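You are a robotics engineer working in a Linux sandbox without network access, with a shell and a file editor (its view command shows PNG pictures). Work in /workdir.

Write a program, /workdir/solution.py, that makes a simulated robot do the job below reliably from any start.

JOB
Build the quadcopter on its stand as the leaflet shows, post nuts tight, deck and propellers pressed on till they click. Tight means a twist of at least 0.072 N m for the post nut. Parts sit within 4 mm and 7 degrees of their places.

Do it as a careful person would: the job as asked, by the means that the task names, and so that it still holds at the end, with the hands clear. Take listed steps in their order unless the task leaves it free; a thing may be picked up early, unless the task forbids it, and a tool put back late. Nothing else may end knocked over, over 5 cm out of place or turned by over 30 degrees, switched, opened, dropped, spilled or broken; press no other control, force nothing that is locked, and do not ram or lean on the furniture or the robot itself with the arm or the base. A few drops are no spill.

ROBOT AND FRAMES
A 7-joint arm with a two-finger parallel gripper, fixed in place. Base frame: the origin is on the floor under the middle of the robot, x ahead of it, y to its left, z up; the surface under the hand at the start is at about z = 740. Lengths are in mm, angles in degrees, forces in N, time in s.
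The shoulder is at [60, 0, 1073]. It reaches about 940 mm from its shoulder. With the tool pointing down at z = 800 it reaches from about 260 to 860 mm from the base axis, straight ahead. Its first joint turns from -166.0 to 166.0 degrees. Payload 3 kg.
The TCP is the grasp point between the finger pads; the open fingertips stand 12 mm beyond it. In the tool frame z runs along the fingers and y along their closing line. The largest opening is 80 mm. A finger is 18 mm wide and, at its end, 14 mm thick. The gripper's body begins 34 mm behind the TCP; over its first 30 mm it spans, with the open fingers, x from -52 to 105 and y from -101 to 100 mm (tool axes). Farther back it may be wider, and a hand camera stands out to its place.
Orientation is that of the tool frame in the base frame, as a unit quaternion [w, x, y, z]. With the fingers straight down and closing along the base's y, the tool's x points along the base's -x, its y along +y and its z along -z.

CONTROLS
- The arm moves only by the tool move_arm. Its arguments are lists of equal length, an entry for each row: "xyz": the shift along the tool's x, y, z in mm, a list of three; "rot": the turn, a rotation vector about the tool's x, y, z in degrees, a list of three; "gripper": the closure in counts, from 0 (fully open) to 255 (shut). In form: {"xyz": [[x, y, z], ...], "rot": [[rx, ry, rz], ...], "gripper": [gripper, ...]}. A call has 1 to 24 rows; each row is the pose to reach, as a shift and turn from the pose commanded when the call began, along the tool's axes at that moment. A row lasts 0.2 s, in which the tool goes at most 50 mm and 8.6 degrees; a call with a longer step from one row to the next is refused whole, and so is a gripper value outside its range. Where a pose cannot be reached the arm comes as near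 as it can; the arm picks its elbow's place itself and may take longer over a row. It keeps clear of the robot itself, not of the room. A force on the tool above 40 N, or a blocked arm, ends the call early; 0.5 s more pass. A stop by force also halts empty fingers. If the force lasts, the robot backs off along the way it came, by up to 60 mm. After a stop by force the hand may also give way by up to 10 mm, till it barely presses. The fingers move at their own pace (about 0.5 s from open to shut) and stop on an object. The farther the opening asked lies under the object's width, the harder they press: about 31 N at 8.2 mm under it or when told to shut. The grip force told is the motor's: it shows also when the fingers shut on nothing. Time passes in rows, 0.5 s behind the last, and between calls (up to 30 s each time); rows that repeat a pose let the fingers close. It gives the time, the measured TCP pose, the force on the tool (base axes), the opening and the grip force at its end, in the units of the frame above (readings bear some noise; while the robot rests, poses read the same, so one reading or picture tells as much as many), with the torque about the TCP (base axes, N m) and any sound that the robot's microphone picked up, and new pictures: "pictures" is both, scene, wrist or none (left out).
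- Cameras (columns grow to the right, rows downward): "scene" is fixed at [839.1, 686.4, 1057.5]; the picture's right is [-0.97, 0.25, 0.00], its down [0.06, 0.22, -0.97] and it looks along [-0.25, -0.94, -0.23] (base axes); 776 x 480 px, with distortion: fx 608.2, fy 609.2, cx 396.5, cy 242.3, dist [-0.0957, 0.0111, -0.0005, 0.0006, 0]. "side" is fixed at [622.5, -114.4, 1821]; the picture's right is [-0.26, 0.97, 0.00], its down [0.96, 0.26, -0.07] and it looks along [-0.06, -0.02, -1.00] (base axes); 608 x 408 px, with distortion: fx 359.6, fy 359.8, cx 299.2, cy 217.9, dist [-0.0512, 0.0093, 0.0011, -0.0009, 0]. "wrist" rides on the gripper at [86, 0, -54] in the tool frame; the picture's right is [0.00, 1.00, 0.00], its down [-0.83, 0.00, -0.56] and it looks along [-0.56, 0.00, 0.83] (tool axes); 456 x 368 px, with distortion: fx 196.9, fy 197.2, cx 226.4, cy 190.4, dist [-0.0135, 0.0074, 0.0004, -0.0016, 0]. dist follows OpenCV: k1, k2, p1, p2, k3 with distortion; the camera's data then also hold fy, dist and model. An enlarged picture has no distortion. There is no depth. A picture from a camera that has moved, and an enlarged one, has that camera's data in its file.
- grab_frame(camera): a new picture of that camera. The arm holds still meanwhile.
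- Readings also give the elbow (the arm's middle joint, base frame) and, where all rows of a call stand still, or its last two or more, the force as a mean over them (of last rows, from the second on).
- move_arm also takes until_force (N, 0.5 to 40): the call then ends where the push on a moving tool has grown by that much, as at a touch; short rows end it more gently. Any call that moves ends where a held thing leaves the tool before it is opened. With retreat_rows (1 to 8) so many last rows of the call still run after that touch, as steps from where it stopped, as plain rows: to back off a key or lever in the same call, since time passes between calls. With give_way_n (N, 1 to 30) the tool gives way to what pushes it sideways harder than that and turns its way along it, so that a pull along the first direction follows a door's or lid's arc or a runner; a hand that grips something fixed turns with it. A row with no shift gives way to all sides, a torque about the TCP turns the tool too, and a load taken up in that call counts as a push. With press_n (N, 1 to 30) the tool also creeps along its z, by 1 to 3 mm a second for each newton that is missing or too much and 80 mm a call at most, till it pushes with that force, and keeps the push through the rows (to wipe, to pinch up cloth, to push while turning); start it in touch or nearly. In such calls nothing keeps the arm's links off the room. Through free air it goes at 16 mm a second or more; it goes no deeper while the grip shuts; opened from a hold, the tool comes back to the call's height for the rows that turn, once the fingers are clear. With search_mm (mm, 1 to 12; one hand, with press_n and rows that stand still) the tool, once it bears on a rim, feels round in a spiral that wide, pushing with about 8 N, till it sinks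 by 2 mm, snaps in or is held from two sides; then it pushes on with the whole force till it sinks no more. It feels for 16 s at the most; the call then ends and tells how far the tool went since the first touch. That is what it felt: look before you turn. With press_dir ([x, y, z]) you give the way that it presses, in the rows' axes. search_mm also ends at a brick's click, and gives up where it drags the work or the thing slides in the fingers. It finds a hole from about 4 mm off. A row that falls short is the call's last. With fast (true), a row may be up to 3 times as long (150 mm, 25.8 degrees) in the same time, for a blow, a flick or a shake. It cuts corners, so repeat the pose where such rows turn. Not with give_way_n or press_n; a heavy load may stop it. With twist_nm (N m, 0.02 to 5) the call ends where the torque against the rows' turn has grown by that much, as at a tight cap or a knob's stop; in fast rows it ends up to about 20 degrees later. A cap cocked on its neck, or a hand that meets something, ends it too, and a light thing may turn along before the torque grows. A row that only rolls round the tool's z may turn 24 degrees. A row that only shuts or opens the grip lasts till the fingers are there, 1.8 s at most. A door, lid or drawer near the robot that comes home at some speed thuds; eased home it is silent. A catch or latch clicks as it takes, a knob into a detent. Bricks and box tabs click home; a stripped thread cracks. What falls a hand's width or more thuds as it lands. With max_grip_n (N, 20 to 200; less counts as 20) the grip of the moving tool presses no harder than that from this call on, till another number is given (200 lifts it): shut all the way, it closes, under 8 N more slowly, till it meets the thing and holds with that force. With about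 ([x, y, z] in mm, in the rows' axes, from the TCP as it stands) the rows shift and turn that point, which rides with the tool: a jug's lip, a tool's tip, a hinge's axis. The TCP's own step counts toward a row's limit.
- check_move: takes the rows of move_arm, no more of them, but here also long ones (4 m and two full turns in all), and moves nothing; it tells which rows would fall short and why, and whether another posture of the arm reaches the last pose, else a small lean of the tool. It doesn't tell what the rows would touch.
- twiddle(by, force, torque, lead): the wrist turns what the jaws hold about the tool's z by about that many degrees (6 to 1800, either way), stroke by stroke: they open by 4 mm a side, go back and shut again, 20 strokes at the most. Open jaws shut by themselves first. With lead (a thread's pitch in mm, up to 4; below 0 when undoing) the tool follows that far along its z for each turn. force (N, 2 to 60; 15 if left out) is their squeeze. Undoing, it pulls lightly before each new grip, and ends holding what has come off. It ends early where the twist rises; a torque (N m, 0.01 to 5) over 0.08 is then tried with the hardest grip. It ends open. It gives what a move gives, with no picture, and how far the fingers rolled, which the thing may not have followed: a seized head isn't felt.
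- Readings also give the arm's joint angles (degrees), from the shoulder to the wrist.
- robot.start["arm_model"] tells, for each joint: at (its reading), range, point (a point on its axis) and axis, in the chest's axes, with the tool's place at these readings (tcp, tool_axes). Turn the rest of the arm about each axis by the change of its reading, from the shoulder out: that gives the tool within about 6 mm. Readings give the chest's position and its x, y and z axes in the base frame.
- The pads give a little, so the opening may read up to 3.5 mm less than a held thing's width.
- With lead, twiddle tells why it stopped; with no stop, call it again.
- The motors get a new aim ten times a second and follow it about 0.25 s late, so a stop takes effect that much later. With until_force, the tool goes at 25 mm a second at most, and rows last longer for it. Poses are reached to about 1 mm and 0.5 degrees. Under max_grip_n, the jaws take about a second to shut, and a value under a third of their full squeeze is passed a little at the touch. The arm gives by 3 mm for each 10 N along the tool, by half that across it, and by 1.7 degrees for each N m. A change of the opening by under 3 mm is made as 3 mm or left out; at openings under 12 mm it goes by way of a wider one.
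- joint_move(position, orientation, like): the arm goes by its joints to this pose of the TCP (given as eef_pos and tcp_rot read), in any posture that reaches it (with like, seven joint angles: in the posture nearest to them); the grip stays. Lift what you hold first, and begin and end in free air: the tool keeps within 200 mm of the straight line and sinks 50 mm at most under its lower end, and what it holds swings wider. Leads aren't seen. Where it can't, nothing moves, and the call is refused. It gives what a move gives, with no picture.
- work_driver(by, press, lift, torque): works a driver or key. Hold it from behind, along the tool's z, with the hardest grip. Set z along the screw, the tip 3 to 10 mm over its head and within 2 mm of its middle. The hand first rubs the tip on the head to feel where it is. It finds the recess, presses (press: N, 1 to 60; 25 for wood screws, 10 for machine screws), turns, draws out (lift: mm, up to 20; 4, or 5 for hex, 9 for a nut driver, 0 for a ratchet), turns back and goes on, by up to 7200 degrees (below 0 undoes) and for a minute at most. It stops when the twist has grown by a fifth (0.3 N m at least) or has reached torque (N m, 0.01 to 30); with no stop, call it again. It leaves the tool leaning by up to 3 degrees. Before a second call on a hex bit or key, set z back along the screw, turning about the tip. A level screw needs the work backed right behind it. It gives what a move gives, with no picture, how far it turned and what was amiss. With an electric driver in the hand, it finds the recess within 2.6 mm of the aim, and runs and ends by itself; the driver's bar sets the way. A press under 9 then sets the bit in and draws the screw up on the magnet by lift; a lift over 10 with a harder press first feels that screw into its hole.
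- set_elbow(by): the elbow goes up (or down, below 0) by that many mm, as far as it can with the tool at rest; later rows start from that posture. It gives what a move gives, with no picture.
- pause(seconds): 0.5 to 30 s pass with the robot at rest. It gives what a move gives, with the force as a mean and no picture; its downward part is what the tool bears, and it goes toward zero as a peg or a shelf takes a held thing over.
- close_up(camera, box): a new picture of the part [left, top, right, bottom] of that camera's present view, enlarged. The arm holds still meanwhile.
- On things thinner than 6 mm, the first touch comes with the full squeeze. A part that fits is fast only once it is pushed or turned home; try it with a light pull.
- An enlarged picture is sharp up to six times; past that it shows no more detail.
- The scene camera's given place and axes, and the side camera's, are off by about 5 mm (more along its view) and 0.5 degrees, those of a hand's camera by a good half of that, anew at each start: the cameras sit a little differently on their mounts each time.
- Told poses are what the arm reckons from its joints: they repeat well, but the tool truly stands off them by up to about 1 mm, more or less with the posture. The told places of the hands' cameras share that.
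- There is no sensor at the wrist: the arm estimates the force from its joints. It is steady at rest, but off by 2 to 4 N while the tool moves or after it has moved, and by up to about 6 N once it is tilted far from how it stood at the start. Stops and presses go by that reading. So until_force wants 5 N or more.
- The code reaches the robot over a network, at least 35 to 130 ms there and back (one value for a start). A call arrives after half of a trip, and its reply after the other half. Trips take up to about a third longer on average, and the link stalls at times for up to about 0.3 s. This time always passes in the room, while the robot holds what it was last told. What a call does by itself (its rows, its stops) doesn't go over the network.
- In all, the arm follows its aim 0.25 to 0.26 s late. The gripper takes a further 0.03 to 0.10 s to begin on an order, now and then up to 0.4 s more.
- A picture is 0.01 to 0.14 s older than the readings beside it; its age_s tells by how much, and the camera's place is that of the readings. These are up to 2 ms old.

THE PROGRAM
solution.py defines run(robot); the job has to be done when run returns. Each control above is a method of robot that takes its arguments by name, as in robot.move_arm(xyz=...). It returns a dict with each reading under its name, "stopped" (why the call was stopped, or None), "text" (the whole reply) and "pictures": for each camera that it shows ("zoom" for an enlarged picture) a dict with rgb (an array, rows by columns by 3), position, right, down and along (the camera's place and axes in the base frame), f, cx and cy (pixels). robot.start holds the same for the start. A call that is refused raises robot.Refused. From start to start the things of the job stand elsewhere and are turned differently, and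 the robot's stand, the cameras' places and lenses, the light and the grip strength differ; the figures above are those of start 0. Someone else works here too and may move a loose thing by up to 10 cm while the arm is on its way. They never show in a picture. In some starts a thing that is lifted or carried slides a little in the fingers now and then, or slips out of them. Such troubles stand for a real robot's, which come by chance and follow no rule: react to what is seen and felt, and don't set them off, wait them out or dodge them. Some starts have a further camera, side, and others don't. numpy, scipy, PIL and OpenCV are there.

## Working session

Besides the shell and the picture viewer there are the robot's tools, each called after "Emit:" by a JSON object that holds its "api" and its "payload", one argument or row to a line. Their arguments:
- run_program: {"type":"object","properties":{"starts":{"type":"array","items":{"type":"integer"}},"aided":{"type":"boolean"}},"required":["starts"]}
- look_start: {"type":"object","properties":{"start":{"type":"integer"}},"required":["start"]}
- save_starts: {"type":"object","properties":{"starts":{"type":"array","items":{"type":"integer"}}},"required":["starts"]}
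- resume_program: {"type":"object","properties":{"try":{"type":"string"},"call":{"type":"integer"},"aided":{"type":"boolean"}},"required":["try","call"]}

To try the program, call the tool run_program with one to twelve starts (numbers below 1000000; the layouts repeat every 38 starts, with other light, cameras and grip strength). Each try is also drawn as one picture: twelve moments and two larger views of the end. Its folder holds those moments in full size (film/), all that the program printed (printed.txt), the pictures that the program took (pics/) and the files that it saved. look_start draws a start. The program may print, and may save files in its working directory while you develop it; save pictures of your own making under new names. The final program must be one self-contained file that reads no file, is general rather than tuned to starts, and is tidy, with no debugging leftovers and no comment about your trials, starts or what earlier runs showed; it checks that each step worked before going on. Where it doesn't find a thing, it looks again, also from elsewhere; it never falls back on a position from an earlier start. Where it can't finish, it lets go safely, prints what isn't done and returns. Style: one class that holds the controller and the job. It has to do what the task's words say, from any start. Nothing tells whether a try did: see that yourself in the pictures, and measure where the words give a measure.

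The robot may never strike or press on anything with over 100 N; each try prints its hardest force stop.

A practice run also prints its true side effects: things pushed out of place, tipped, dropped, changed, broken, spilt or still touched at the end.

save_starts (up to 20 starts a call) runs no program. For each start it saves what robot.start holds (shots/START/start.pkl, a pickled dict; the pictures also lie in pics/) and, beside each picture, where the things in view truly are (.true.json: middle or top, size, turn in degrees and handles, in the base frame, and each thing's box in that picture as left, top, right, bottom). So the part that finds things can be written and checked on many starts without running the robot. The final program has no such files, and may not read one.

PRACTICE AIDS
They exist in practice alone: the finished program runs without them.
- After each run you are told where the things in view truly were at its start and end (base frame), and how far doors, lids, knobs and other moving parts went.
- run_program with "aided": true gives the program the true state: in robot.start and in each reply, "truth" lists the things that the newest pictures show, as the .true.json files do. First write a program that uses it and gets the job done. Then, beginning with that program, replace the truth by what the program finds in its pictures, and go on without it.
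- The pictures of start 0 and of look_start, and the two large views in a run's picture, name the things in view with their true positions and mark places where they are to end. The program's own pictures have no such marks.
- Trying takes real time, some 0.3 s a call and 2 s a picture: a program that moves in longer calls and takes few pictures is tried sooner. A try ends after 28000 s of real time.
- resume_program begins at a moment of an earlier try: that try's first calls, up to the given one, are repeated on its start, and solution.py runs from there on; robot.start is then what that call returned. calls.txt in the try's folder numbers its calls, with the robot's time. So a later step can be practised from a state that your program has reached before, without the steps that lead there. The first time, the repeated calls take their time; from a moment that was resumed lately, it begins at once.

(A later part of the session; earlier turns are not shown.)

```bash
cd /workdir; sed -n 1,330p dev/p2.py
```

```text
# ---------------------------------------------------------------- the robot and the kit

TABLE = 740.0
DOWN = pose(pitch=180)
TIP = np.array([0.0, 0.0, 12.0])
# The first joint's true limit to the left, where the arm meets the post on the robot's own stand.
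LEFTMOST = 116.0
MAT_COLOUR = np.array([130.0, 152.0, 170.0])
# The cells of the bench's map, and the middles of the pictures that cover it, in the stand's axes (x to its front).
CELL = 4.0
GRID = np.mgrid[-560:400:CELL, -660:660:CELL, 0:1].transpose(1, 2, 3, 0)[:, :, 0]
OVERVIEW = np.array([(90, -310), (90, 0), (90, 310), (-160, 310), (-160, 0), (-160, -310)])

# Ranges of hue, saturation and value once the picture is balanced on the blue mat.
COLOURS = {
    "red": [((342, 373), (0.33, 1), (45, 999))],
    "orange": [((13, 32), (0.6, 1), (100, 999))],
    "brass": [((36, 70), (0.55, 1), (35, 999)), ((45, 70), (0.25, 1), (50, 999))],
    "wood": [((24, 50), (0.28, 0.64), (70, 999))],
    "green": [((105, 163), (0.27, 1), (35, 999))],
    "teal": [((165, 197), (0.4, 1), (35, 999))],
    "blue": [((214, 250), (0.4, 1), (45, 999))],
    "mat": [((180, 240), (0.08, 0.5), (55, 999))],
    "table": [((20, 58), (0.2, 0.85), (40, 999))],
    "white": [((0, 360), (0, 0.11), (135, 999)), ((0, 120), (0, 0.2), (135, 999))],
    "grey": [((0, 360), (0, 0.25), (45, 135))],
    "black": [((0, 360), (0, 0.26), (0, 104)), ((0, 360), (0, 0.14), (0, 140)), ((0, 360), (0, 1), (0, 34))],
    "steel": [((0, 360), (0, 0.16), (0, 999))],
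    "label": [((0, 360), (0, 0.17), (0, 999)), ((0, 360), (0, 0.3), (0, 70))],
}

# The hand without its fingers, as boxes (x0, x1, y0, y1, z0, z1) in the tool's axes.
HAND = np.array([(-24, 24, -102, 102, -60, -34), (-32, 32, -104, 104, -115, -50), (-53, -24, -21, 21, -90, -44),
                 (70, 108, -16, 16, -90, -49), (24, 80, -8, 8, -105, -62), (-50, 50, -50, 50, -270, -100),
                 (-88, 0, -88, 45, -160, -108)], float)
HAND_CORNERS = np.array([corner for sides in HAND.reshape(-1, 3, 2) for corner in itertools.product(*sides)])

# An upright nut's pose in the axes of one that lies on its side.
NUT_ON_SIDE = pose(z=7, pitch=90) @ pose(z=-8)
SHAPES = {"plate": plate_shape(), "red arm": arm_shape("red"), "black arm": arm_shape("black"),
          "power board": power_shape(), "nut": nut_shape(), "lying nut": moved(NUT_ON_SIDE, nut_shape()),
          "camera": camera_shape(), "autopilot": autopilot_shape(), "deck": deck_shape(), "battery": battery_shape(),
          "white propeller": propeller_shape("white", -1), "orange propeller": propeller_shape("orange", 1)}
COUNTS = {"red arm": 2, "black arm": 2, "nut": 4, "lying nut": 4, "white propeller": 2, "orange propeller": 2}

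# For each part, by the last word of its name: the grips to fit it with, and further ones that only serve to shift it.
ROUND, LEANS = range(0, 360, 30), (0, 15, -15, 30, -28, 42)
GRIPS = {
    "plate": grips(55.8, (-3, 0.2), (0, 12, -12, 24, -24), leans=LEANS),
    "arm": grips(14.2, (1.2,), leans=LEANS),
    "board": crosswise(grips(53.9, (-2.5, 0.2), (0, 8, -8))),
    "nut": grips(14, (4,), yaws=ROUND),
    "lying nut": grips(14, (0.8,), (4,), (0,), (45,)),
    "camera": grips(19.1, (10.2,)),
    "autopilot": crosswise(grips(53.8, (-2.5, 0.2), (0, 8, -8))),
    "deck": grips(33.6, (5.2,)),
    "battery": grips(26.2, (13.6,), (0, 10, -10)) + grips(59.4, (13.6,), yaws=SIDES),
    "propeller": grips(14, (2,), leans=(0, 15, -15, 30)),
}
SHIFTS = {
    "plate": (grips(55.8, (-3, 0.2), (0, 24, -24, 45, -45), leans=LEANS)
              + crosswise(grips(44.1, (6,), (20, -20), leans=LEANS))
              + grips(27.4, (4.5,), (48,), leans=LEANS) + grips(27.4, (4.5,), (48,), SIDES, LEANS)),
    "arm": grips(27.2, (8,), (54.9,), ROUND, LEANS) + grips(14.2, (0.8,), leans=LEANS),
    "board": grips(53.9, (-2.5, 0.2), yaws=QUARTERS, leans=LEANS),
    "nut": grips(14, (4, 9), yaws=ROUND, leans=LEANS),
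    "lying nut": grips(14, (1.5, 4), (0, -5, 5), leans=LEANS) + grips(28.1, (1.5, 4), (6,), SIDES, LEANS),
    "camera": grips(19.1, (6, 13), leans=LEANS) + grips(28, (9,), (4.5,), SIDES, LEANS),
    "autopilot": grips(53.8, (-2.5, 0.2), yaws=QUARTERS, leans=LEANS),
    "deck": grips(33.6, (5.2,), (0, 15, -15), leans=LEANS) + grips(67.4, (2,), yaws=SIDES, leans=LEANS),
    "battery": grips(26.2, (10,), (0, 15, -15), leans=LEANS) + grips(59.4, (12,), yaws=SIDES, leans=LEANS),
    "propeller": grips(14, (2, 5), leans=LEANS) + grips(14, (7.9,)),
}

# How far above its seat a part first meets its guides.
ENTRY = {"plate": 7, "arm": 16, "board": 12, "nut": 9, "camera": 8.5, "autopilot": 12, "deck": 5, "battery": 12.5,
         "propeller": 8.5}
# How far above its seat a first touch may leave a part, and from how high it may be let go.
SHORT = {"nut": 6.6, "deck": 3.2, "propeller": 4.5}
DROP = {"arm": 4.5}
# How far the hand stays above a grip or a seat on its way there, and the heights over the table at which it may travel.
HOVER = 45.0
LEVELS = (0, 75, 90, 110, 140, 170, 250, 330)
# The height of the face on which a part is pressed home.
PRESS_FACE = {"deck": 3.5, "propeller": 13.6}
# The twists asked of a nut, call by call: 0.072 N m is tight, and a weak grip may slip at the higher ones.
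TWISTS = (0.1, 0.1, 0.1, 0.09, 0.082)
# The pitch of the posts' thread, and the least turn that runs a nut down.
PITCH, RUN_DOWN = 0.7, 1700
# Ways to look at a spot, as (slant of the line of sight, lean of the tool), and first guesses of how a part may lie.
AIMS = [(3, 15), (15, 10), (28, 0), (38, 0), (38, -15), (50, -25)]
LIES = [np.eye(4), pose(z=10), pose(z=5, roll=12), pose(z=5, roll=-12), pose(z=5, pitch=8), pose(z=5, pitch=-8),
        pose(z=3, roll=25), pose(z=3, roll=-25)]


def family(kind):
    return kind if kind in GRIPS else kind.split()[-1]


def guises(kind):
    """The kinds under which a part may be seen."""
    return ("lying nut", "nut") if kind.endswith("nut") else (kind,)


class Setback(Exception):
    """A step did not work out."""


class Refusal(Setback):
    """The robot would not carry out an order, or has no way to."""


class Stuck(Exception):
    """The job cannot go on."""


class QuadcopterBuilder:
    """The controller of the arm and its camera, and the job."""

    def __init__(self, robot):
        self.robot = robot
        start = robot.start
        self.note(start)
        self.opening = 80.0
        arm = start["arm_model"]
        self.arm = {key: np.array(arm[key], float) for key in ("at", "range", "point", "axis")}
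        self.arm["axis"] /= norm(self.arm["axis"], axis=1)[:, None]
        self.arm["point"] += start["chest position"]
        self.arm["range"][0, 1] = LEFTMOST
        self.arm["tool"] = self.frame(np.add(arm["tcp"], start["chest position"]), arm["tool_axes"])
        self.shoulder = self.arm["point"][0]
        wide = start["pictures"]["wrist"]
        self.wide = {"f": wide["f"], "centre": np.array([wide["cx"], wide["cy"]]), "size": wide["rgb"].shape[1::-1]}
        self.eye = inv(self.tool) @ self.frame(wide["position"], [wide[k] for k in ("right", "down", "along")])
        self.mount = np.eye(4)
        self.gains = np.ones(3)
        self.models = {kind: model_of(shape) for kind, shape in SHAPES.items()}
        self.models["stand"] = model_of(stand_shape(), 3.0)
        self.patterns = {kind: pattern_of(shape, 2.0) for kind, shape in SHAPES.items()}
        self.patterns["stand"] = pattern_of(stand_shape(), 5.0)
        self.models["stack"] = model_of(plate_shape() + around(QUARTERS, moved(pose(20, 20, 10), nut_shape())))
        self.models["leaflet"] = model_of(bar([(0, 0), (-185, 0), (-185, 260)], 210, None), 6.0)
        self.models["pads"] = pads_model()
        self.stand = None
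        self.table = TABLE
        self.scenery = np.zeros((0, 3))
        self.regions = {}
        self.leaflet = None
        self.loose = []
        self.built = []
        self.held = None
        self.clicked = False
        self.balked = []
        self.offsets = itertools.cycle([(0, 0), (-40, 50), (30, -50)])

    # ------------------------------------------------------------ kinematics

    @staticmethod
    def frame(position, axes):
        T = np.eye(4)
        T[:3, :3], T[:3, 3] = Rotation.from_matrix(np.array(axes, float).T).as_matrix(), position
        return T

    def forward(self, joints):
        """The tool's pose, and a point and the axis of each joint."""
        T, points, axes = np.eye(4), [], []
        for point, axis, angle in zip(self.arm["point"], self.arm["axis"], np.radians(joints - self.arm["at"])):
            points.append(apply(T, point))
            axes.append(T[:3, :3] @ axis)
            turn = np.eye(4)
            turn[:3, :3] = cv2.Rodrigues(axis * angle)[0]
            turn[:3, 3] = point - turn[:3, :3] @ point
            T = T @ turn
        return T @ self.arm["tool"], np.array(points), np.array(axes)

    def bearing(self, point):
        return np.degrees(np.arctan2(point[1] - self.shoulder[1], point[0] - self.shoulder[0]))

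    def posture(self, goal, seed=None, spare=1.0):
        """Joint angles with the elbow up that reach a pose and keep off the joints' limits, or None."""
        low, high = (self.arm["range"] + spare * np.array([8, 6, 8, 4, 12, 8, 10])[:, None] * (1, -1)).T
        middle, free = (low[6] + high[6]) / 2, [0, 1, 3, 4, 5, 6]
        bearing = self.bearing(apply(goal, (0, 0, -200)))
        joints = np.array([bearing, 20, 0, 110, 0, 50, bearing - yaw_of(goal)]) if seed is None else seed.copy()
        for _ in range(25):
            T, points, axes = self.forward(joints)
            miss = np.r_[goal[:3, 3] - T[:3, 3], 300 * cv2.Rodrigues(goal[:3, :3] @ T[:3, :3].T)[0].ravel()]
            if norm(miss) < 0.3:
                if seed is None:
                    joints[6] = middle + wrap(joints[6] - middle)
                return joints if np.all((joints > low) & (joints < high)) else None
            J = np.c_[np.cross(axes, T[:3, 3] - points), 300 * axes].T[:, free]
            step = np.degrees(np.linalg.solve(J.T @ J + 100 * np.eye(6), J.T @ miss))
            joints[free] += step * min(1.0, 25 / np.abs(step).max())
        return None

    # ------------------------------------------------------------ room for the hand

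    def obstacles(self, but=None):
        """Points on everything that the hand must keep off."""
        things = self.loose + self.built + ([] if self.stand is None else [{"kind": "stand", "pose": self.stand}])
        return np.vstack([self.scenery] + [self.cloud(thing) for thing in things if thing is not but])

    def room(self, tool, opening, cloud, carried=False, fingers=True):
        """The gap between the hand at a pose and the nearest of some points; below zero where they meet."""
        half = opening / 2
        boxes = [HAND]
        if fingers:
            for y0, y1, x, z0, z1 in ((0, 14, 9, -34, 12), (0, 20, 10.5, -34, -6), (0, 26, 10.5, -34, -14)):
                boxes.append([(-x, x, half + y0, half + y1, z0, z1), (-x, x, -half - y1, -half - y0, z0, z1)])
        if carried and self.held:
            corners = apply(self.held["pose"], self.models[self.held["kind"]]["corners"])
            boxes.append([np.c_[corners.min(0), corners.max(0)].ravel()])
        boxes = np.vstack(boxes).reshape(-1, 3, 2)
        local = apply(inv(tool), cloud)
        gap = 30.0
        local = local[np.all((local > boxes[..., 0].min(0) - gap) & (local < boxes[..., 1].max(0) + gap), axis=1)]
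        for sides in boxes:
            near = local[local[:, 2] < sides[2, 1] + gap]
            beyond = np.maximum(sides[:, 0] - near, near - sides[:, 1])
            gap = (norm(np.maximum(beyond, 0), axis=1) + np.minimum(beyond.max(1), 0)).min(initial=gap)
        return min(gap, apply(tool, HAND_CORNERS)[:, 2].min() - self.table)

    # ------------------------------------------------------------ motion

    def note(self, reply):
        """Keep the readings of a reply."""
        w, x, y, z = reply["tcp_rot"]
        self.tool = self.frame(reply["eef_pos"], Rotation.from_quat([x, y, z, w]).as_matrix().T)
        self.joints = np.array(reply["joint angles"], float)
        self.width = reply["gripper_width"]
        self.force = np.array(reply["wrist_force"], float)
        self.rested = False
        return reply

    def command(self, name, **arguments):
        """Give an order and keep the readings. Notices a catch that takes or pops, and a part that gets away."""
        try:
            reply = self.note(getattr(self.robot, name)(**arguments))
        except self.robot.Refused as why:
            raise Refusal(f"an order was refused: {why}")
        heard = str(reply.get("heard"))
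        self.clicked = (self.clicked or "snap" in heard or "click" in heard) and "pop" not in heard
        if self.held and ("left the tool" in str(reply["stopped"]) or self.width < self.held["width"] - 5):
            held, self.held = self.held, None
            place = self.tool @ held["pose"]
            place = pose(*place[:2, 3], self.table, yaw_of(place))
            self.loose.append({"kind": held["kind"], "pose": place, "fallen": True})
            self.jaws(min(80.0, held["width"] + 5))
            raise Setback(f"the {held['kind']} slipped out of the fingers")
        return reply

    def rows(self, steps, **options):
        """One call of move_arm, through shifts and turns in the tool's axes."""
        closure = int(round(np.clip(255 * (1 - self.opening / 80), 0, 255)))
        steps = np.array(steps, float)
        return self.command("move_arm", xyz=steps[:, :3].tolist(), rot=steps[:, 3:].tolist(),
                            gripper=[closure] * len(steps), **options)

    def glide(self, goal, stride=35.0, **options):
        """Go to a pose along a straight line. With a force limit the move may end at a touch."""
        while True:
            step = step_of(inv(self.tool) @ goal)
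            count = int(max(norm(step[:3]) / stride, norm(step[3:]) / 7)) + 1
            reply = self.rows([step * (k + 1) / count for k in range(min(count, 24))], **options)
            if reply["stopped"] and "until_force" not in options:
                raise Setback("a move was stopped: " + reply["stopped"])
            if count <= 24 or reply["stopped"]:
                return reply

    def settle(self, goal, within=0.25):
        """Go to a pose and take out what is left of the error."""
        for _ in range(4):
            self.glide(goal, 20.0)
            miss = step_of(inv(self.tool) @ goal)
            if norm(miss[:3]) < within and norm(miss[3:]) < within:
                return
        if norm(miss[:3]) > 2 or norm(miss[3:]) > 2:
            raise Setback("the arm does not reach a pose")

    def jaws(self, opening):
        """Open or shut the fingers; once more if a force halts them."""
        if opening != self.opening:
            self.opening = opening
            if self.rows([np.zeros(6)] * 3)["stopped"]:
                self.rows([np.zeros(6)] * 3)

    def swing(self, joints):
        """Go to a posture by the joints, in pieces that stay near a straight line; short ones with a part in hand."""
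        first = self.joints.copy()
        pieces = int(np.abs(joints - first)[:6].max() / (25 if self.held else 50)) + 1
        for k in range(1, pieces + 1):
            aim = first + (joints - first) * k / pieces
            T = self.forward(aim)[0]
            x, y, z, w = Rotation.from_matrix(T[:3, :3]).as_quat()
            reply = self.command("joint_move", position=T[:3, 3].tolist(), orientation=[w, x, y, z], like=aim.tolist())
            if reply["stopped"]:
                raise Setback("a move was stopped: " + reply["stopped"])

    def is_clear(self, stops, cloud):
        """Whether the hand and what it holds keep well off some points on the way through some postures."""
        way = (joints for a, b in zip(stops, stops[1:])
               for joints in np.linspace(a, b, int(np.abs(b - a).max() / 6) + 3)[1:])
        return all(self.room(self.forward(joints)[0], self.width, cloud, carried=True) > 22 for joints in way)

    def travel(self, goal):
        """Go to a pose in free air by the lowest way that is clear; failing that, with the arm drawn up between."""
        cloud = self.obstacles()
        for detour, level in itertools.product((False, True), LEVELS):
            start, end = (raised(T, max(0, self.table + level - T[2, 3])) for T in (self.tool, goal))
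            first, last = self.posture(start, self.joints, 0.3), self.posture(end, None, 0.3)
            if first is None:
                start, first = self.tool, self.joints
            if last is None:
                continue
            drawn_up = [np.array([joints[0], 0, 0, 110, 0, 70, joints[6]]) for joints in (first, last) if detour]
            if self.is_clear([first, *drawn_up, last], cloud):
                with contextlib.suppress(Refusal):
                    if start[2, 3] > self.tool[2, 3] + 1:
                        self.glide(start)
                    for joints in [*drawn_up, last]:
                        self.swing(joints)
                    if end[2, 3] > goal[2, 3] + 1:
                        self.glide(goal)
                    return
        raise Refusal("no clear way to a pose")

    # ------------------------------------------------------------ pictures
```

```bash
cd /workdir; sed -n 330,615p dev/p2.py
```

```text
    # ------------------------------------------------------------ pictures

    def shoot(self, points=None, margin=0.0):
        """An enlarged picture from the hand camera of the space around some points, or of its whole view."""
        if not self.rested:
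            self.command("pause", seconds=1.0)
            self.rested = True
        size = np.array(self.wide["size"], float)
        middle, half = size / 2, size / 2
        if points is not None:
            local = apply(inv(self.tool @ self.eye @ self.mount), np.atleast_2d(points))
            pixels, spread = project(self.wide, local), margin * self.wide["f"] / np.maximum(local[:, 2:], 30)
            low, high = np.clip((pixels - spread).min(0), 0, size), np.clip((pixels + spread).max(0), 0, size)
            half = size / 2 * max(((high - low) / size).max(), 1 / 6)
            middle = np.clip((low + high) / 2, half, size - half)
        corners = [int(v) for v in (*(middle - half), *(middle + half))]
        picture = self.robot.close_up(camera="wrist", box=corners)["pictures"]["zoom"]
        told = self.frame(picture["position"], [picture[k] for k in ("right", "down", "along")])
        reading, self.tool = self.tool, told @ inv(self.eye)
        smooth = cv2.GaussianBlur(picture["rgb"].astype(np.float32), (0, 0), 0.7)
        held = [{**self.held, "pose": self.tool @ self.held["pose"]}] if self.held else []
        return {"smooth": smooth, "tone": np.log(smooth + 25), "told": told, "f": picture["f"], "masks": {},
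                "centre": np.array([picture["cx"], picture["cy"]]), "tool": self.tool, "reading": reading,
                "width": self.width, "held": held}

    def viewpoint(self, point, distance, yaw, slant, lean=0.0):
        """The tool pose from which the camera sees a point at a distance and slant, with the tool leaning so."""
        tool = pose(yaw=yaw, pitch=lean) @ DOWN
        sight = apply(pose(yaw=yaw, pitch=-slant), (0, 0, -distance))
        tool[:3, 3] = np.asarray(point) - sight - tool[:3, :3] @ self.eye[:3, 3]
        return tool

    def look_down(self, point, distance, aims, away=0):
        """Bring the camera over a point by the first (slant, lean) aim that has room, turning by about an angle."""
        cloud, yaw = self.obstacles(), yaw_of(self.tool)
        turns = sorted(range(-180, 180, 30), key=lambda turn: abs(abs(turn) - away))
        for (slant, lean), turn in itertools.product(aims, turns):
            tool = self.viewpoint(point, distance, yaw + turn, slant, lean)
            joints = self.posture(tool) if self.room(tool, self.width, cloud, carried=True) > 25 else None
            if joints is not None and abs(joints[6] - self.joints[6]) < 200:
                with contextlib.suppress(Refusal):
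                    return self.travel(tool)
        raise Setback("no place to look from")

    def balance(self, view):
        """Set the colour gains so that the mat, the bluest large thing in a picture, has its known colour."""
        pixels = view["smooth"][::3, ::3].reshape(-1, 3)
        pixels = pixels[pixels.min(1) > 60]
        if len(pixels) > 500:
            order = np.argsort(pixels[:, 2] / pixels[:, 0])
            self.gains = MAT_COLOUR / np.median(pixels[order[int(0.75 * len(order)):int(0.95 * len(order))]], axis=0)
            view["masks"] = {}

    def mask(self, view, colour):
        """Where a picture shows a colour; never on the fingers."""
        masks = view["masks"]
        if not masks:
            masks["hsv"] = cv2.cvtColor((view["smooth"] * self.gains).astype(np.float32), cv2.COLOR_RGB2HSV)
            masks["fingers"] = np.zeros(view["smooth"].shape[:2], np.uint8)
            for points, _ in finger_shape(view["width"]):
                outline = project(view, apply(inv(view["told"] @ self.mount) @ view["tool"], points))
                cv2.fillConvexPoly(masks["fingers"], cv2.convexHull(outline.astype(np.int32)), 1)
        if colour not in masks:
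            hue, saturation, value = cv2.split(masks["hsv"])
            found = np.zeros(hue.shape, bool)
            for (h0, h1), (s0, s1), (v0, v1) in COLOURS[colour]:
                found |= (((hue - h0) % 360 <= h1 - h0) & (saturation >= s0) & (saturation <= s1)
                          & (value >= v0) & (value <= v1))
            masks[colour] = cv2.GaussianBlur((found & (masks["fingers"] == 0)).astype(np.float32), (0, 0), 0.8)
        return masks[colour]

    def ground(self, view, pixels, height):
        """Where the rays of some pixels meet a level plane."""
        camera = view["told"] @ self.mount
        rays = np.c_[(pixels - view["centre"]) / view["f"], np.ones(len(pixels))] @ camera[:3, :3].T
        return camera[:3, 3] + rays * ((height - camera[2, 3]) / np.minimum(rays[:, 2], -0.05))[:, None]

    # ------------------------------------------------------------ finding by colour

    def likeness(self, pattern, view, spots, level, count=70):
        """How well a pattern fits a picture at spots (x, y of its anchor, and yaw), from 0 to 1."""
        world = inv(view["told"] @ self.mount).astype(np.float32)
        spots = np.asarray(spots, np.float32)
        cos, sin = np.cos(np.radians(spots[:, 2:])), np.sin(np.radians(spots[:, 2:]))

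        def share(points, image):
            x, y, z = (points[:count] - (*pattern["anchor"][:2], -level)).astype(np.float32).T
            X, Y = spots[:, :1] + cos * x - sin * y, spots[:, 1:2] + sin * x + cos * y
            u, v, w = (row[0] * X + row[1] * Y + (row[2] * z + row[3]) for row in world[:3])
            scale = np.float32(view["f"]) / np.maximum(w, 1)
            u, v = u * scale + np.float32(view["centre"][0]), v * scale + np.float32(view["centre"][1])
            return np.concatenate([cv2.remap(image, u[k:k + 30000], v[k:k + 30000], cv2.INTER_LINEAR).mean(1)
                                   for k in range(0, len(u), 30000)])

        inside = np.prod([(0.08 + 0.92 * share(points, self.mask(view, colour))) ** weight
                          for weight, (colour, points) in zip(pattern["weights"], pattern["groups"].items())], axis=0)
        return inside * (1 - share(pattern["ring"], self.mask(view, next(iter(pattern["groups"])))))

    def spot(self, name, view, allowed=None, most=4, known=()):
        """The best places of a pattern in a picture, apart from known things, as (likeness, pose on the table)."""
        pattern, level = self.patterns[name], self.table
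        cell, anchor = pattern["cell"], pattern["anchor"]
        main_colour = self.mask(view, next(iter(pattern["groups"]))) > 0.6
        rows, columns = np.nonzero(main_colour & ~grown(self.outline(view, known), 2))
        places = self.ground(view, np.c_[columns, rows], level + anchor[2])
        if allowed is not None:
            places = places[allowed(places)]
        places = np.unique(np.round(places[:, :2] / (1.7 * cell)), axis=0) * 1.7 * cell
        if not len(places):
            return []
        spots = np.c_[np.repeat(places, 45, axis=0), np.tile(np.arange(0, 360, 8), len(places))]
        spots = spots[np.argsort(-self.likeness(pattern, view, spots, level, 12))[:4000]]
        spots = spots[np.argsort(-self.likeness(pattern, view, spots, level))]
        middle = complex(*(pattern["middle"] - anchor)[:2])
        found = []
        while len(spots) and len(found) < most:
            middles = spots[:, 0] + 1j * spots[:, 1] + middle * np.exp(1j * np.radians(spots[:, 2]))
            found.append(max((self.polish(pattern, view, middles[0], spots[0, 2] + turn, level) for turn in QUARTERS),
                             key=lambda item: item[0]))
            spots = spots[np.abs(middles - middles[0]) > 8 * cell]
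        return sorted(found, key=lambda item: -item[0])

    def polish(self, pattern, view, middle, yaw, level):
        """The best place of a pattern near a guess of its middle (as x + iy) and yaw."""
        moves = np.array(list(itertools.product((0, -1, 1), repeat=3))) * (pattern["cell"], pattern["cell"], 4)
        best, lever = np.array([middle.real, middle.imag, yaw]), complex(*(pattern["anchor"] - pattern["middle"])[:2])
        for size in (1, 1, 1, 0.5, 0.5, 0.25):
            tries = best + size * moves
            anchors = tries[:, 0] + 1j * tries[:, 1] + lever * np.exp(1j * np.radians(tries[:, 2]))
            scores = self.likeness(pattern, view, np.c_[anchors.real, anchors.imag, tries[:, 2]], level)
            best = tries[scores.argmax()]
        return float(scores.max()), pose(*best[:2], level, best[2]) @ pose(*-pattern["middle"][:2])

    # ------------------------------------------------------------ measuring by edges

    def visible(self, model, T, view, blockers=()):
        """The edge points of a model that a picture should show. Blockers are things that may hide them."""
        camera = view["told"] @ self.mount
        local = inv(camera) @ T
        points, eye = model["points"], inv(local)[:3, 3]
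        front1, front2 = (np.sum(model[key] * (eye - points), axis=1) > 0 for key in ("n1", "n2"))
        crease = np.sum(model["n1"] * model["n2"], axis=1) < 0.87
        pixels = project(view, apply(local, points))
        framed = ((pixels > 4) & (pixels < np.array(view["tone"].shape[1::-1]) - 5)).all(1)
        index = np.flatnonzero(((front1 != front2) | (front1 & crease)) & framed)
        index = index[~hidden(model["hulls"], points[index], eye, -0.12)]
        screens = [(planes_of(finger_shape(view["width"] + 1.6)), view["tool"], 0.7)]
        screens += [(self.models[other["kind"]]["hulls"], other["pose"], -0.12) for other in blockers]
        screens += [(self.models[other["kind"]]["hulls"], other["pose"], 0.7) for other in view["held"]]
        for hulls, place, margin in screens:
            back = inv(place)
            index = index[~hidden(hulls, apply(back @ T, points[index]), apply(back, camera[:3, 3]), margin)]
        return index

    @staticmethod
    def nearest_edges(view, pixels, across, reach):
        """For each pixel, the offset along a direction to the most likely edge, and that edge's strength."""
        offsets = np.arange(-np.ceil(reach) - 2, np.ceil(reach) + 2.5)
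        line = pixels[:, None] + offsets[None, :, None] * across[:, None]
        along = across[:, None, ::-1] * (1, -1)
        profile = sum(cv2.remap(view["tone"], (line + k * along).astype(np.float32), None, cv2.INTER_LINEAR,
                                borderMode=cv2.BORDER_REPLICATE) for k in (-1.5, 0, 1.5)) / 3
        slope = norm(profile[:, 2:] - profile[:, :-2], axis=2)
        before, here, after = slope[:, :-2], slope[:, 1:-1], slope[:, 2:]
        strength = here * ((here >= before) & (here > after))
        best = np.arange(len(pixels)), (np.sqrt(strength) * np.exp(-(offsets[2:-2] / reach) ** 2)).argmax(1)
        bend = np.minimum(before[best] - 2 * here[best] + after[best], -1e-6)
        return offsets[2:-2][best[1]] + np.clip((before[best] - after[best]) / bend / 2, -0.5, 0.5), strength[best]

    def fit(self, model, T, views, slack, reaches=(2, 1.3, 0.8, 0.5, 0.35), blockers=(), play=()):
        """Fit a model's pose to the edges in pictures, within reaches that shrink from pass to pass.

        slack tells how far the pose may be off along and about its own axes. With such a play of the camera's
        mount, that is fitted too. Returns the pose and the share of the model's edges that the pictures show there.
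        """
        jobs = [(view, self.visible(model, T, view, blockers)) for view in views]
        jobs = [(view, index) for view, index in jobs if len(index) > 8]
        if not jobs:
            return T, 0.0
        prior = 0.5 / np.maximum(np.r_[slack, play], 1e-3) ** 2
        total = np.zeros(len(prior))
        for reach in reaches:
            blocks = []
            for view, index in jobs:
                local = inv(view["told"] @ self.mount) @ T
                points = apply(local, model["points"][index])
                pixels = project(view, points)
                along = project(view, points + 0.1 * model["along"][index] @ local[:3, :3].T) - pixels
                across = along[:, ::-1] * (1, -1) / (norm(along, axis=1)[:, None] + 1e-9)
                scale = view["f"] / np.median(points[:, 2])
                offset, strength = self.nearest_edges(view, pixels, across, max(2.0, reach * scale))
                pull = np.c_[across, -np.sum(across * points[:, :2], axis=1) / points[:, 2]] * view["f"] / points[:, 2:]
                own = pull @ local[:3, :3]
                rates = [own, np.radians(np.cross(model["points"][index], own))]
                rates += [-pull, -np.radians(np.cross(points, pull))] if play else []
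                blocks.append((np.hstack(rates) / scale, offset / scale, model["weight"][index],
                               np.clip((strength - 0.03) / 0.15, 0, 1),
                               np.full(len(index), max(0.5 / scale, reach / 4))))
            J, miss, weight, strength, spread = (np.concatenate(column) for column in zip(*blocks))
            step = np.zeros(len(prior))
            for loose in (2, 2, 1, 1, 1):
                trust = weight * strength / (1 + ((miss - J @ step) / spread / loose) ** 2) ** 2
                step = np.linalg.solve(J.T @ (J * trust[:, None]) + np.diag(prior),
                                       J.T @ (trust * miss) - prior * total)
            total += step
            T = T @ nudge(step)
            if play:
                self.mount = self.mount @ nudge(step[6:])
        shown = (np.abs(miss - J @ step) < 2.5 * spread) * np.minimum(2 * strength, 1)
        return T, float(weight @ shown / weight.sum())

    def best_fit(self, model, guesses, *how):
        """The fit that the pictures show best, out of those from several first guesses."""
        return max((self.fit(model, guess, *how) for guess in guesses), key=lambda item: item[1])

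    # ------------------------------------------------------------ getting to know the bench

    def find_stand(self):
        """Scan the room from above until the stand shows. Returns a picture of it."""
        self.glide(raised(self.tool, max(0, TABLE + 330 - self.tool[2, 3])))
        first = np.clip(self.bearing(self.tool[:3, 3]), -25, 70)
        bearings = sorted((-105, -65, -25, 15, 55, 95, 135), key=lambda bearing: abs(bearing - first))
        in_reach = lambda points: norm(points[:, :2] - self.shoulder[:2], axis=1) < 800
        for radius, bearing in itertools.product((480, 620), bearings):
            point = apply(pose(*self.shoulder[:2], TABLE, bearing), (radius, 0, 0))
            joints = self.posture(self.viewpoint(point, 420, bearing, 10, 18))
            if joints is None:
                continue
            with contextlib.suppress(Refusal):
                self.swing(joints)
            view = self.shoot()
            self.balance(view)
            for score, place in self.spot("stand", view, lambda p: in_reach(p) & (norm(p - point, axis=1) < 420), 1):
                if score < 0.4:
                    continue
                with contextlib.suppress(Setback):
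                    self.look_down(place[:3, 3], 400, [(10, 15), (25, 0)])
                view = self.shoot(place[:3, 3], 200)
                self.balance(view)
                for score, place in self.spot("stand", view, in_reach, 1):
                    place, shown = self.fit(self.models["stand"], place, [view], (5, 5, 0, 0, 0, 3), (6, 4, 3, 2, 1.5))
                    if score > 0.5 and shown > 0.5:
                        self.stand = place
                        return [view]
        raise Setback("the stand is not to be seen")

    def calibrate(self, views):
        """See the stand from several sides, and fit the camera's mount: its aim by that, its place by the fingers."""
        model, centre = self.models["stand"], apply(self.stand, (0, 0, 15))
        corners = apply(self.stand, model["corners"])
        for turn, distance, slant, lean in ((-95, 230, 22, 0), (-30, 300, 38, 0), (30, 210, 15, 10), (100, 240, 22, 0),
                                            (185, 220, 20, 0)):
            tool = self.viewpoint(centre, distance, self.bearing(centre) + turn, slant, lean)
            if self.posture(tool) is not None:
                self.travel(tool)
                views = views + [self.shoot(corners, 6)]
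        misses = [step_of(inv(view["reading"] @ self.eye) @ view["told"]) for view in views]
        self.eye = self.eye @ nudge(np.mean(misses, axis=0))
        view = self.see_pads()
        for _ in range(3):
            self.fit_pads(view, [(0, 0, 0)])
            self.stand, shown = self.fit(model, self.stand, views, (5, 5, 5, 0.2, 0.2, 3), (5, 4, 3, 2, 1.5, 1, 0.7),
                                         play=(0, 0, 0, 1, 1, 1))
        if shown < 0.45:
            raise Setback("the stand does not look as it should")
        self.table = self.stand[2, 3]

    def see_pads(self):
        """A picture in which the open fingers' pads stand out against the bench, and are found."""
        for away in (0, 90, 180):
            self.look_down(self.stand[:3, 3], 170, [(50, 0), (40, 0), (28, 0)], away)
            view = {**self.shoot(apply(self.tool, [(0, -50, 4), (0, 50, 4)]), 14), "width": 200}
            if self.fit_pads(view, itertools.product((-5, -2.5, 0, 2.5, 5), (-5, -2.5, 0, 2.5, 5), (-8, -4, 0, 4, 8))):
                return view
        raise Setback("the fingers do not show well")

    def fit_pads(self, view, shifts):
        """Shift the camera's mount so that the pads show where they are. Tells whether they were found."""
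        camera = view["told"] @ self.mount
        guesses = [camera @ pose(*shift) @ inv(camera) @ view["tool"] for shift in shifts]
        T, shown = self.best_fit(self.models["pads"], guesses, [view], (3, 3, 3, 0.6, 0, 0.6),
                                 (2.5, 1.7, 1, 0.6, 0.4, 0.3))
        if shown > 0.8:
            self.mount = inv(view["told"]) @ view["tool"] @ inv(T) @ camera
        return shown > 0.8
```

```bash
cd /workdir; cat dev/p3.py; cat dev/p5.py
```

```text
    def overview(self):
        """Pictures from above that cover the bench, from other places each time: enlarged ones, and whole ones."""
        near, wide = [], []
        for x, y in OVERVIEW + next(self.offsets):
            self.look_down(apply(self.stand, (x, y, 0)), 390, [(0, 22), (12, 10), (22, 0), (22, -15), (35, -15)])
            near.append(self.shoot(apply(self.stand, [(x + a, y + b, 0) for a in (-170, 170) for b in (-200, 200)])))
            wide.append(self.shoot())
        return near, wide

    def sample(self, view, image, height=0.0):
        """An image's values where a picture shows the map's cells at a height; -1 where it does not show them."""
        local = apply(inv(view["told"] @ self.mount) @ self.stand, GRID + (0, 0, height))
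        image = np.where(view["masks"]["fingers"], -1, image).astype(np.float32)
        return cv2.remap(image, project(view, local).astype(np.float32), None, cv2.INTER_NEAREST, borderValue=-1)

    def within(self, region, points):
        """Which points lie in a region of the map."""
        cells = np.round((apply(inv(self.stand), points) - GRID[0, 0])[..., :2] / CELL).astype(int)
        cells = np.clip(cells, 0, np.array(region.shape) - 1)
        return region[cells[..., 0], cells[..., 1]]

    def outline(self, view, things, colours=None):
        """Where a picture shows some things, or their pieces of some colours."""
        image = np.zeros(view["smooth"].shape[:2], np.uint8)
        for thing in things:
            local = inv(view["told"] @ self.mount) @ thing["pose"]
            for points, colour in self.models[thing["kind"]]["solids"]:
                points = apply(local, points)
                if points[:, 2].min() > 5 and (colours is None or colour in colours):
                    cv2.fillConvexPoly(image, cv2.convexHull(project(view, points).astype(np.int32)), 1)
        return image > 0

    def chart(self, views):
        """Map the table and its mats, and find the leaflet: the outline that hides the table from every side."""
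        samples = {colour: np.array([self.sample(view, self.mask(view, colour)) for view in views])
                   for colour in ("mat", "green", "table")}
        seen = {colour: values.max(0) for colour, values in samples.items()}
        mat = np.sum(samples["mat"] > 0.5, axis=0) > np.sum(samples["mat"] >= 0, axis=0) / 2
        green = span_of(seen["green"] > 0.5)
        table = span_of((seen["table"] > 0.5) | green)
        mat = rectangle_of(mat & span_of(mat & grown(table, -2), 3000))
        self.regions = {"table": table, "green": green, "mat": mat}
        bare = np.max(list(seen.values()), axis=0)
        covered = np.where(table & (bare >= 0), 1 - 2 * bare, 0).astype(np.float32)
        tries = []
        for yaw in np.arange(-40, 40, 1.5):
            kernel = np.zeros((141, 141), np.float32)
            for out, sign in ((-6, 1), (6, -1)):
                half = 210 + out
                rim = apply(pose(yaw=yaw), [(-90, -half, 0), (out, -half, 0), (out, half, 0), (-90, half, 0)])
                cv2.polylines(kernel, [np.round(rim[:, 1::-1] / CELL + 70).astype(np.int32)], False, sign, 2)
            score = cv2.filter2D(covered, -1, kernel / np.abs(kernel).sum(), borderType=cv2.BORDER_CONSTANT)
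            tries.append((score.max(), *GRID.reshape(-1, 3)[score.argmax()], yaw))
        score, *place = max(tries)
        if score < 0.35:
            raise Setback("the leaflet is not to be seen")
        place = self.fit(self.models["leaflet"], self.stand @ pose(*place), views, (5, 5, 0, 0, 0, 1), (6, 4, 3))[0]
        self.leaflet = {"kind": "leaflet", "pose": place}

    def cloud(self, thing):
        return apply(thing["pose"], self.models[thing["kind"]]["cloud"])

    def take_stock(self, near, wide, kinds):
        """Find the loose parts of some kinds anew: the likeliest ones that do not lie in one another."""
        self.loose = [thing for thing in self.loose if thing["kind"] not in kinds]
        reach = norm(apply(self.stand, GRID)[..., :2] - self.shoulder[:2], axis=2) < 960
        bench, found = grown(self.regions["table"], 4) & reach, []
        for kind, view in itertools.product(kinds, near):
            for score, place in self.spot(kind, view, lambda points: self.within(bench, points),
                                          COUNTS.get(kind, 1) + 1, [self.leaflet] + self.built):
                if score > 0.35:
                    place, shown = self.fit(self.models[kind], place, [view], (3, 3, 5, 2, 2, 4), (3, 2, 1.5, 1))
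                    found.append({"kind": kind, "pose": place, "score": score * shown ** 2, "eye": view["told"][:3, 3]})
        for thing in sorted(found, key=lambda thing: -thing["score"]):
            alike = [other for other in self.loose + self.built if other["kind"] in guises(thing["kind"])]
            if thing["score"] > 0.2 and len(alike) < COUNTS.get(thing["kind"], 1):
                taken = cKDTree(np.vstack([np.zeros((1, 3))] + [self.cloud(other) for other in self.loose])[:, :2])
                if np.mean(taken.query(self.cloud(thing)[:, :2])[0] < 3) < 0.3:
                    T, model = thing["pose"], self.models[thing["kind"]]
                    ray = T[:3, 3] - thing.pop("eye")
                    guesses = [pose(*ray * (self.table + height - T[2, 3]) / ray[2]) @ T for height in (0, 10)]
                    thing["pose"] = self.best_fit(model, guesses, near + wide, (2, 2, 2, 2, 2, 2), (3, 2, 1.5))[0]
                    self.loose.append(thing)

    def bare(self, view):
        """Where a picture shows the bare table or a mat, and the place on the table behind each pixel."""
        mat, green = self.regions["mat"], self.regions["green"]
        lands = {"mat": grown(mat, 2), "green": grown(green, 2), "table": ~grown(mat, -1) & ~grown(green, -1)}
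        pixels = np.indices(view["smooth"].shape[1::-1]).T
        places = self.ground(view, pixels.reshape(-1, 2), self.table).reshape(*pixels.shape[:2], 3)
        bare = sum(self.mask(view, colour) * self.within(land, places) for colour, land in lands.items()) > 0.7
        return grown(grown(bare, 2), -2) if view["f"] > 1.2 * self.wide["f"] else bare, places

    def carve(self, views):
        """Map what else stands on the bench: the space in front of which no picture shows bare table or mat."""
        inner = grown(self.regions["table"], -6)
        on_mat = grown(self.regions["mat"], -1)
        known = self.loose + self.built + [self.leaflet, {"kind": "stand", "pose": self.stand}]
        images = []
        for view in views:
            bare, places = self.bare(view)
            bare |= grown(self.outline(view, known), 3)
            block = grown(self.mask(view, "table") > 0.4, 1) & self.within(on_mat, places)
            images.append([np.where(self.within(inner, places), free, -1) for free in (bare, bare | block)])
        points, below = [], inner
        for height in (9, 15, 23, 32, 45, 57, 70):
            seen = np.array([self.sample(view, pair[height > 10], height) for view, pair in zip(views, images)])
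            sure = np.sum(seen == 0, axis=0) >= (1 if height < 10 else 2)
            below = inner & (seen.max(0) < 1) & (sure | below & (height > 10))
            below = binary_opening(below, np.ones((9, 9) if height > 32 else (2, 2)))
            kept = ~grown(below, -1) | (np.indices(inner.shape).sum(0) % 3 == 0)
            points.append(GRID[below & kept] + (0, 0, height))
        rear = GRID[self.regions["table"]][:, 0].min()
        wall = np.mgrid[rear:rear + 1, -660:660:20, 0:700:20].reshape(3, -1).T
        self.scenery = np.vstack([apply(self.stand, np.vstack(points + [wall])), self.cloud(self.leaflet)])

    # ------------------------------------------------------------ the job

    def survey(self, kinds):
        """Look over the bench again for the loose parts of some kinds."""
        near, wide = self.overview()
        self.take_stock(near, wide, kinds)
        self.carve(near + wide)

    def get_ready(self):
        """Find the stand, calibrate the camera on it, and map the bench with its parts."""
        for _ in range(3):
            try:
                first = self.find_stand()
                near, wide = self.overview()
                self.calibrate(first + near)
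                self.chart(near + wide)
                self.take_stock(near, wide, [kind for kind in SHAPES if kind != "nut"])
                return self.carve(near + wide)
            except Setback as why:
                self.report(why)
        raise Setback("the bench could not be mapped")

    def twiddle(self, by, **options):
        """Turn the nut between the fingers. Returns how far they rolled, and whether the twist was reached."""
        reply = self.command("twiddle", by=by, lead=PITCH * np.sign(by), **options)
        self.opening = self.width
        return abs(reply.get("fingers rolled", 0.0)), "torque" in str(reply["stopped"])

    def tighten(self):
        """Run the held nut down its post until it is tight, and let it go. One that binds is taken off again."""
        held, self.held, turned = self.held, None, 0.0
        for twist in TWISTS:
            rolled, tight = self.twiddle(1800, torque=twist)
            turned += rolled
            if tight and turned > RUN_DOWN:
                self.held = held
                return self.let_go(2)
        for _ in range(3):
            self.twiddle(-1800)
            if abs(self.width - held["width"]) < 3:
                self.held, self.opening = held, 0
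                raise Setback("the nut did not run down its post")
        raise Stuck("a nut neither goes down its post nor comes off")

    def press_on(self, thing, force):
        """Press the middle of a seated part with the shut fingertips."""
        face = thing["pose"] @ pose(z=PRESS_FACE[family(thing["kind"])])
        cloud, turn = self.nearby(face[:3, 3]), yaw_of(self.tool) - yaw_of(face)
        for lean, yaw in itertools.product((0, 12, -12), sorted(QUARTERS, key=lambda yaw: abs(wrap(yaw - turn)))):
            tool = pose(*face[:3, 3], yaw_of(face) + yaw, lean) @ DOWN @ pose(9 * np.sign(lean), 0, -12)
            if self.ease(raised(tool, 3), 0, cloud) > 1:
                self.travel(raised(tool, 35))
                self.jaws(0)
                self.settle(raised(tool, 5))
                self.descend(raised(tool, -3), 6.0)
                self.push(force, 10)
                self.glide(raised(self.tool, HOVER), 15.0)
                self.jaws(40)
                return
        raise Setback(f"the fingers have no room over the {thing['kind']}")

    def press_home(self):
        """Press the held part on until it clicks: the deck in the grip, else with the fingertips after letting go."""
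        if self.held["kind"] == "deck" and not self.clicked:
            self.push(25, 10)
        thing = self.let_go(2)
        self.loose.append(thing)
        for force in (25, 30, 30):
            if not self.clicked:
                self.press_on(thing, force)
        if not self.clicked:
            raise Setback(f"the {thing['kind']} does not click")
        self.forget(thing)
        return thing

    def recover(self):
        """Lift the hand clear, put down what it still holds, and open it."""
        self.glide(raised(self.tool, max(0.0, self.table + 110 - self.tool[2, 3])), 15.0)
        if self.held:
            self.set_down()
        self.jaws(80)

    def report(self, why):
        print("Trying again:", why)

    def install(self, kind, seats, fasten=None):
        """Fit a part of a kind in one of some seats, check it, and try again after setbacks. Returns the part."""
        for attempt in range(8):
            try:
                if attempt:
                    self.recover()
                if attempt in (3, 6):
                    self.survey(list(SHAPES))
                self.make_way({"kind": kind, "pose": seats[0][0]["pose"] @ seats[0][1]})
                base, offset = self.fetch(kind, seats)
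                self.insert(base, offset)
                thing = fasten() if fasten else self.let_go(2)
            except Setback as why:
                self.report(why)
                continue
            seated = self.inspect(thing, base["pose"] @ offset)
            if seated or fasten:
                if not seated:
                    thing["pose"] = base["pose"] @ offset
                    print(f"The {kind} is fastened, but the pictures do not confirm its place.")
                self.built.append(thing)
                return thing
            self.report(f"the {kind} does not sit right")
            self.loose.append(thing)
        raise Setback(f"the {kind} could not be fitted")

    def build(self):
        """The leaflet's steps."""
        stand = {"kind": "stand", "pose": self.stand}
        plate = self.install("plate", [(stand, pose(z=19.3))])
        arms = {yaw: self.install(kind, [(plate, pose(yaw=yaw) @ pose(58.15, 0, 3.2))])
                for kind, yaw in (("red arm", 45), ("red arm", 315), ("black arm", 135), ("black arm", 225))}
        self.install("power board", [(plate, pose(z=7.6, yaw=yaw)) for yaw in QUARTERS])
        for post in QUARTERS:
            seats = [(plate, pose(yaw=post) @ pose(20, 20, 10.9, yaw)) for yaw in range(0, 360, 45)]
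            self.install("nut", seats, self.tighten)
        self.install("camera", [(plate, pose(48, 0, 3.1))])
        self.install("autopilot", [(plate, pose(z=26.8))])
        deck = self.install("deck", [(plate, pose(z=34.7, yaw=yaw)) for yaw in ENDS], self.press_home)
        self.install("battery", [(deck, pose(z=3.8, yaw=yaw)) for yaw in ENDS])
        for corner, colour in ((45, "white"), (225, "white"), (135, "orange"), (315, "orange")):
            seats = [(arms[corner], pose(54.9, 0, 23.3, yaw)) for yaw in ENDS]
            self.install(colour + " propeller", seats, self.press_home)

    def retire(self):
        """End with empty, open fingers high over the bench. A part that finds no free place is set down below."""
        for _ in range(3):
            try:
                self.recover()
                self.glide(raised(self.tool, max(0.0, self.table + 220 - self.tool[2, 3])))
                return
            except Setback as why:
                self.report(why)
        if self.held:
            with contextlib.suppress(Setback):
                self.descend(raised(self.tool, self.table + 12 - self.tool[2, 3]), stride=3.0)
                self.let_go()

    def work(self):
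        """Do the job as far as it goes, and tell what is left."""
        try:
            self.get_ready()
            self.build()
        except Exception as why:  # Whatever ends the job early, the hand still has to get clear.
            print("Giving up:", why)
        self.retire()
        left = {kind: COUNTS.get(kind, 1) - sum(thing["kind"] == kind for thing in self.built) for kind in SHAPES}
        left = [f"{count} x {kind}" for kind, count in left.items() if count and kind != "lying nut"]
        print("Not fitted: " + ", ".join(left) if left else "The quadcopter is built.")


def run(robot):
    QuadcopterBuilder(robot).work()
```

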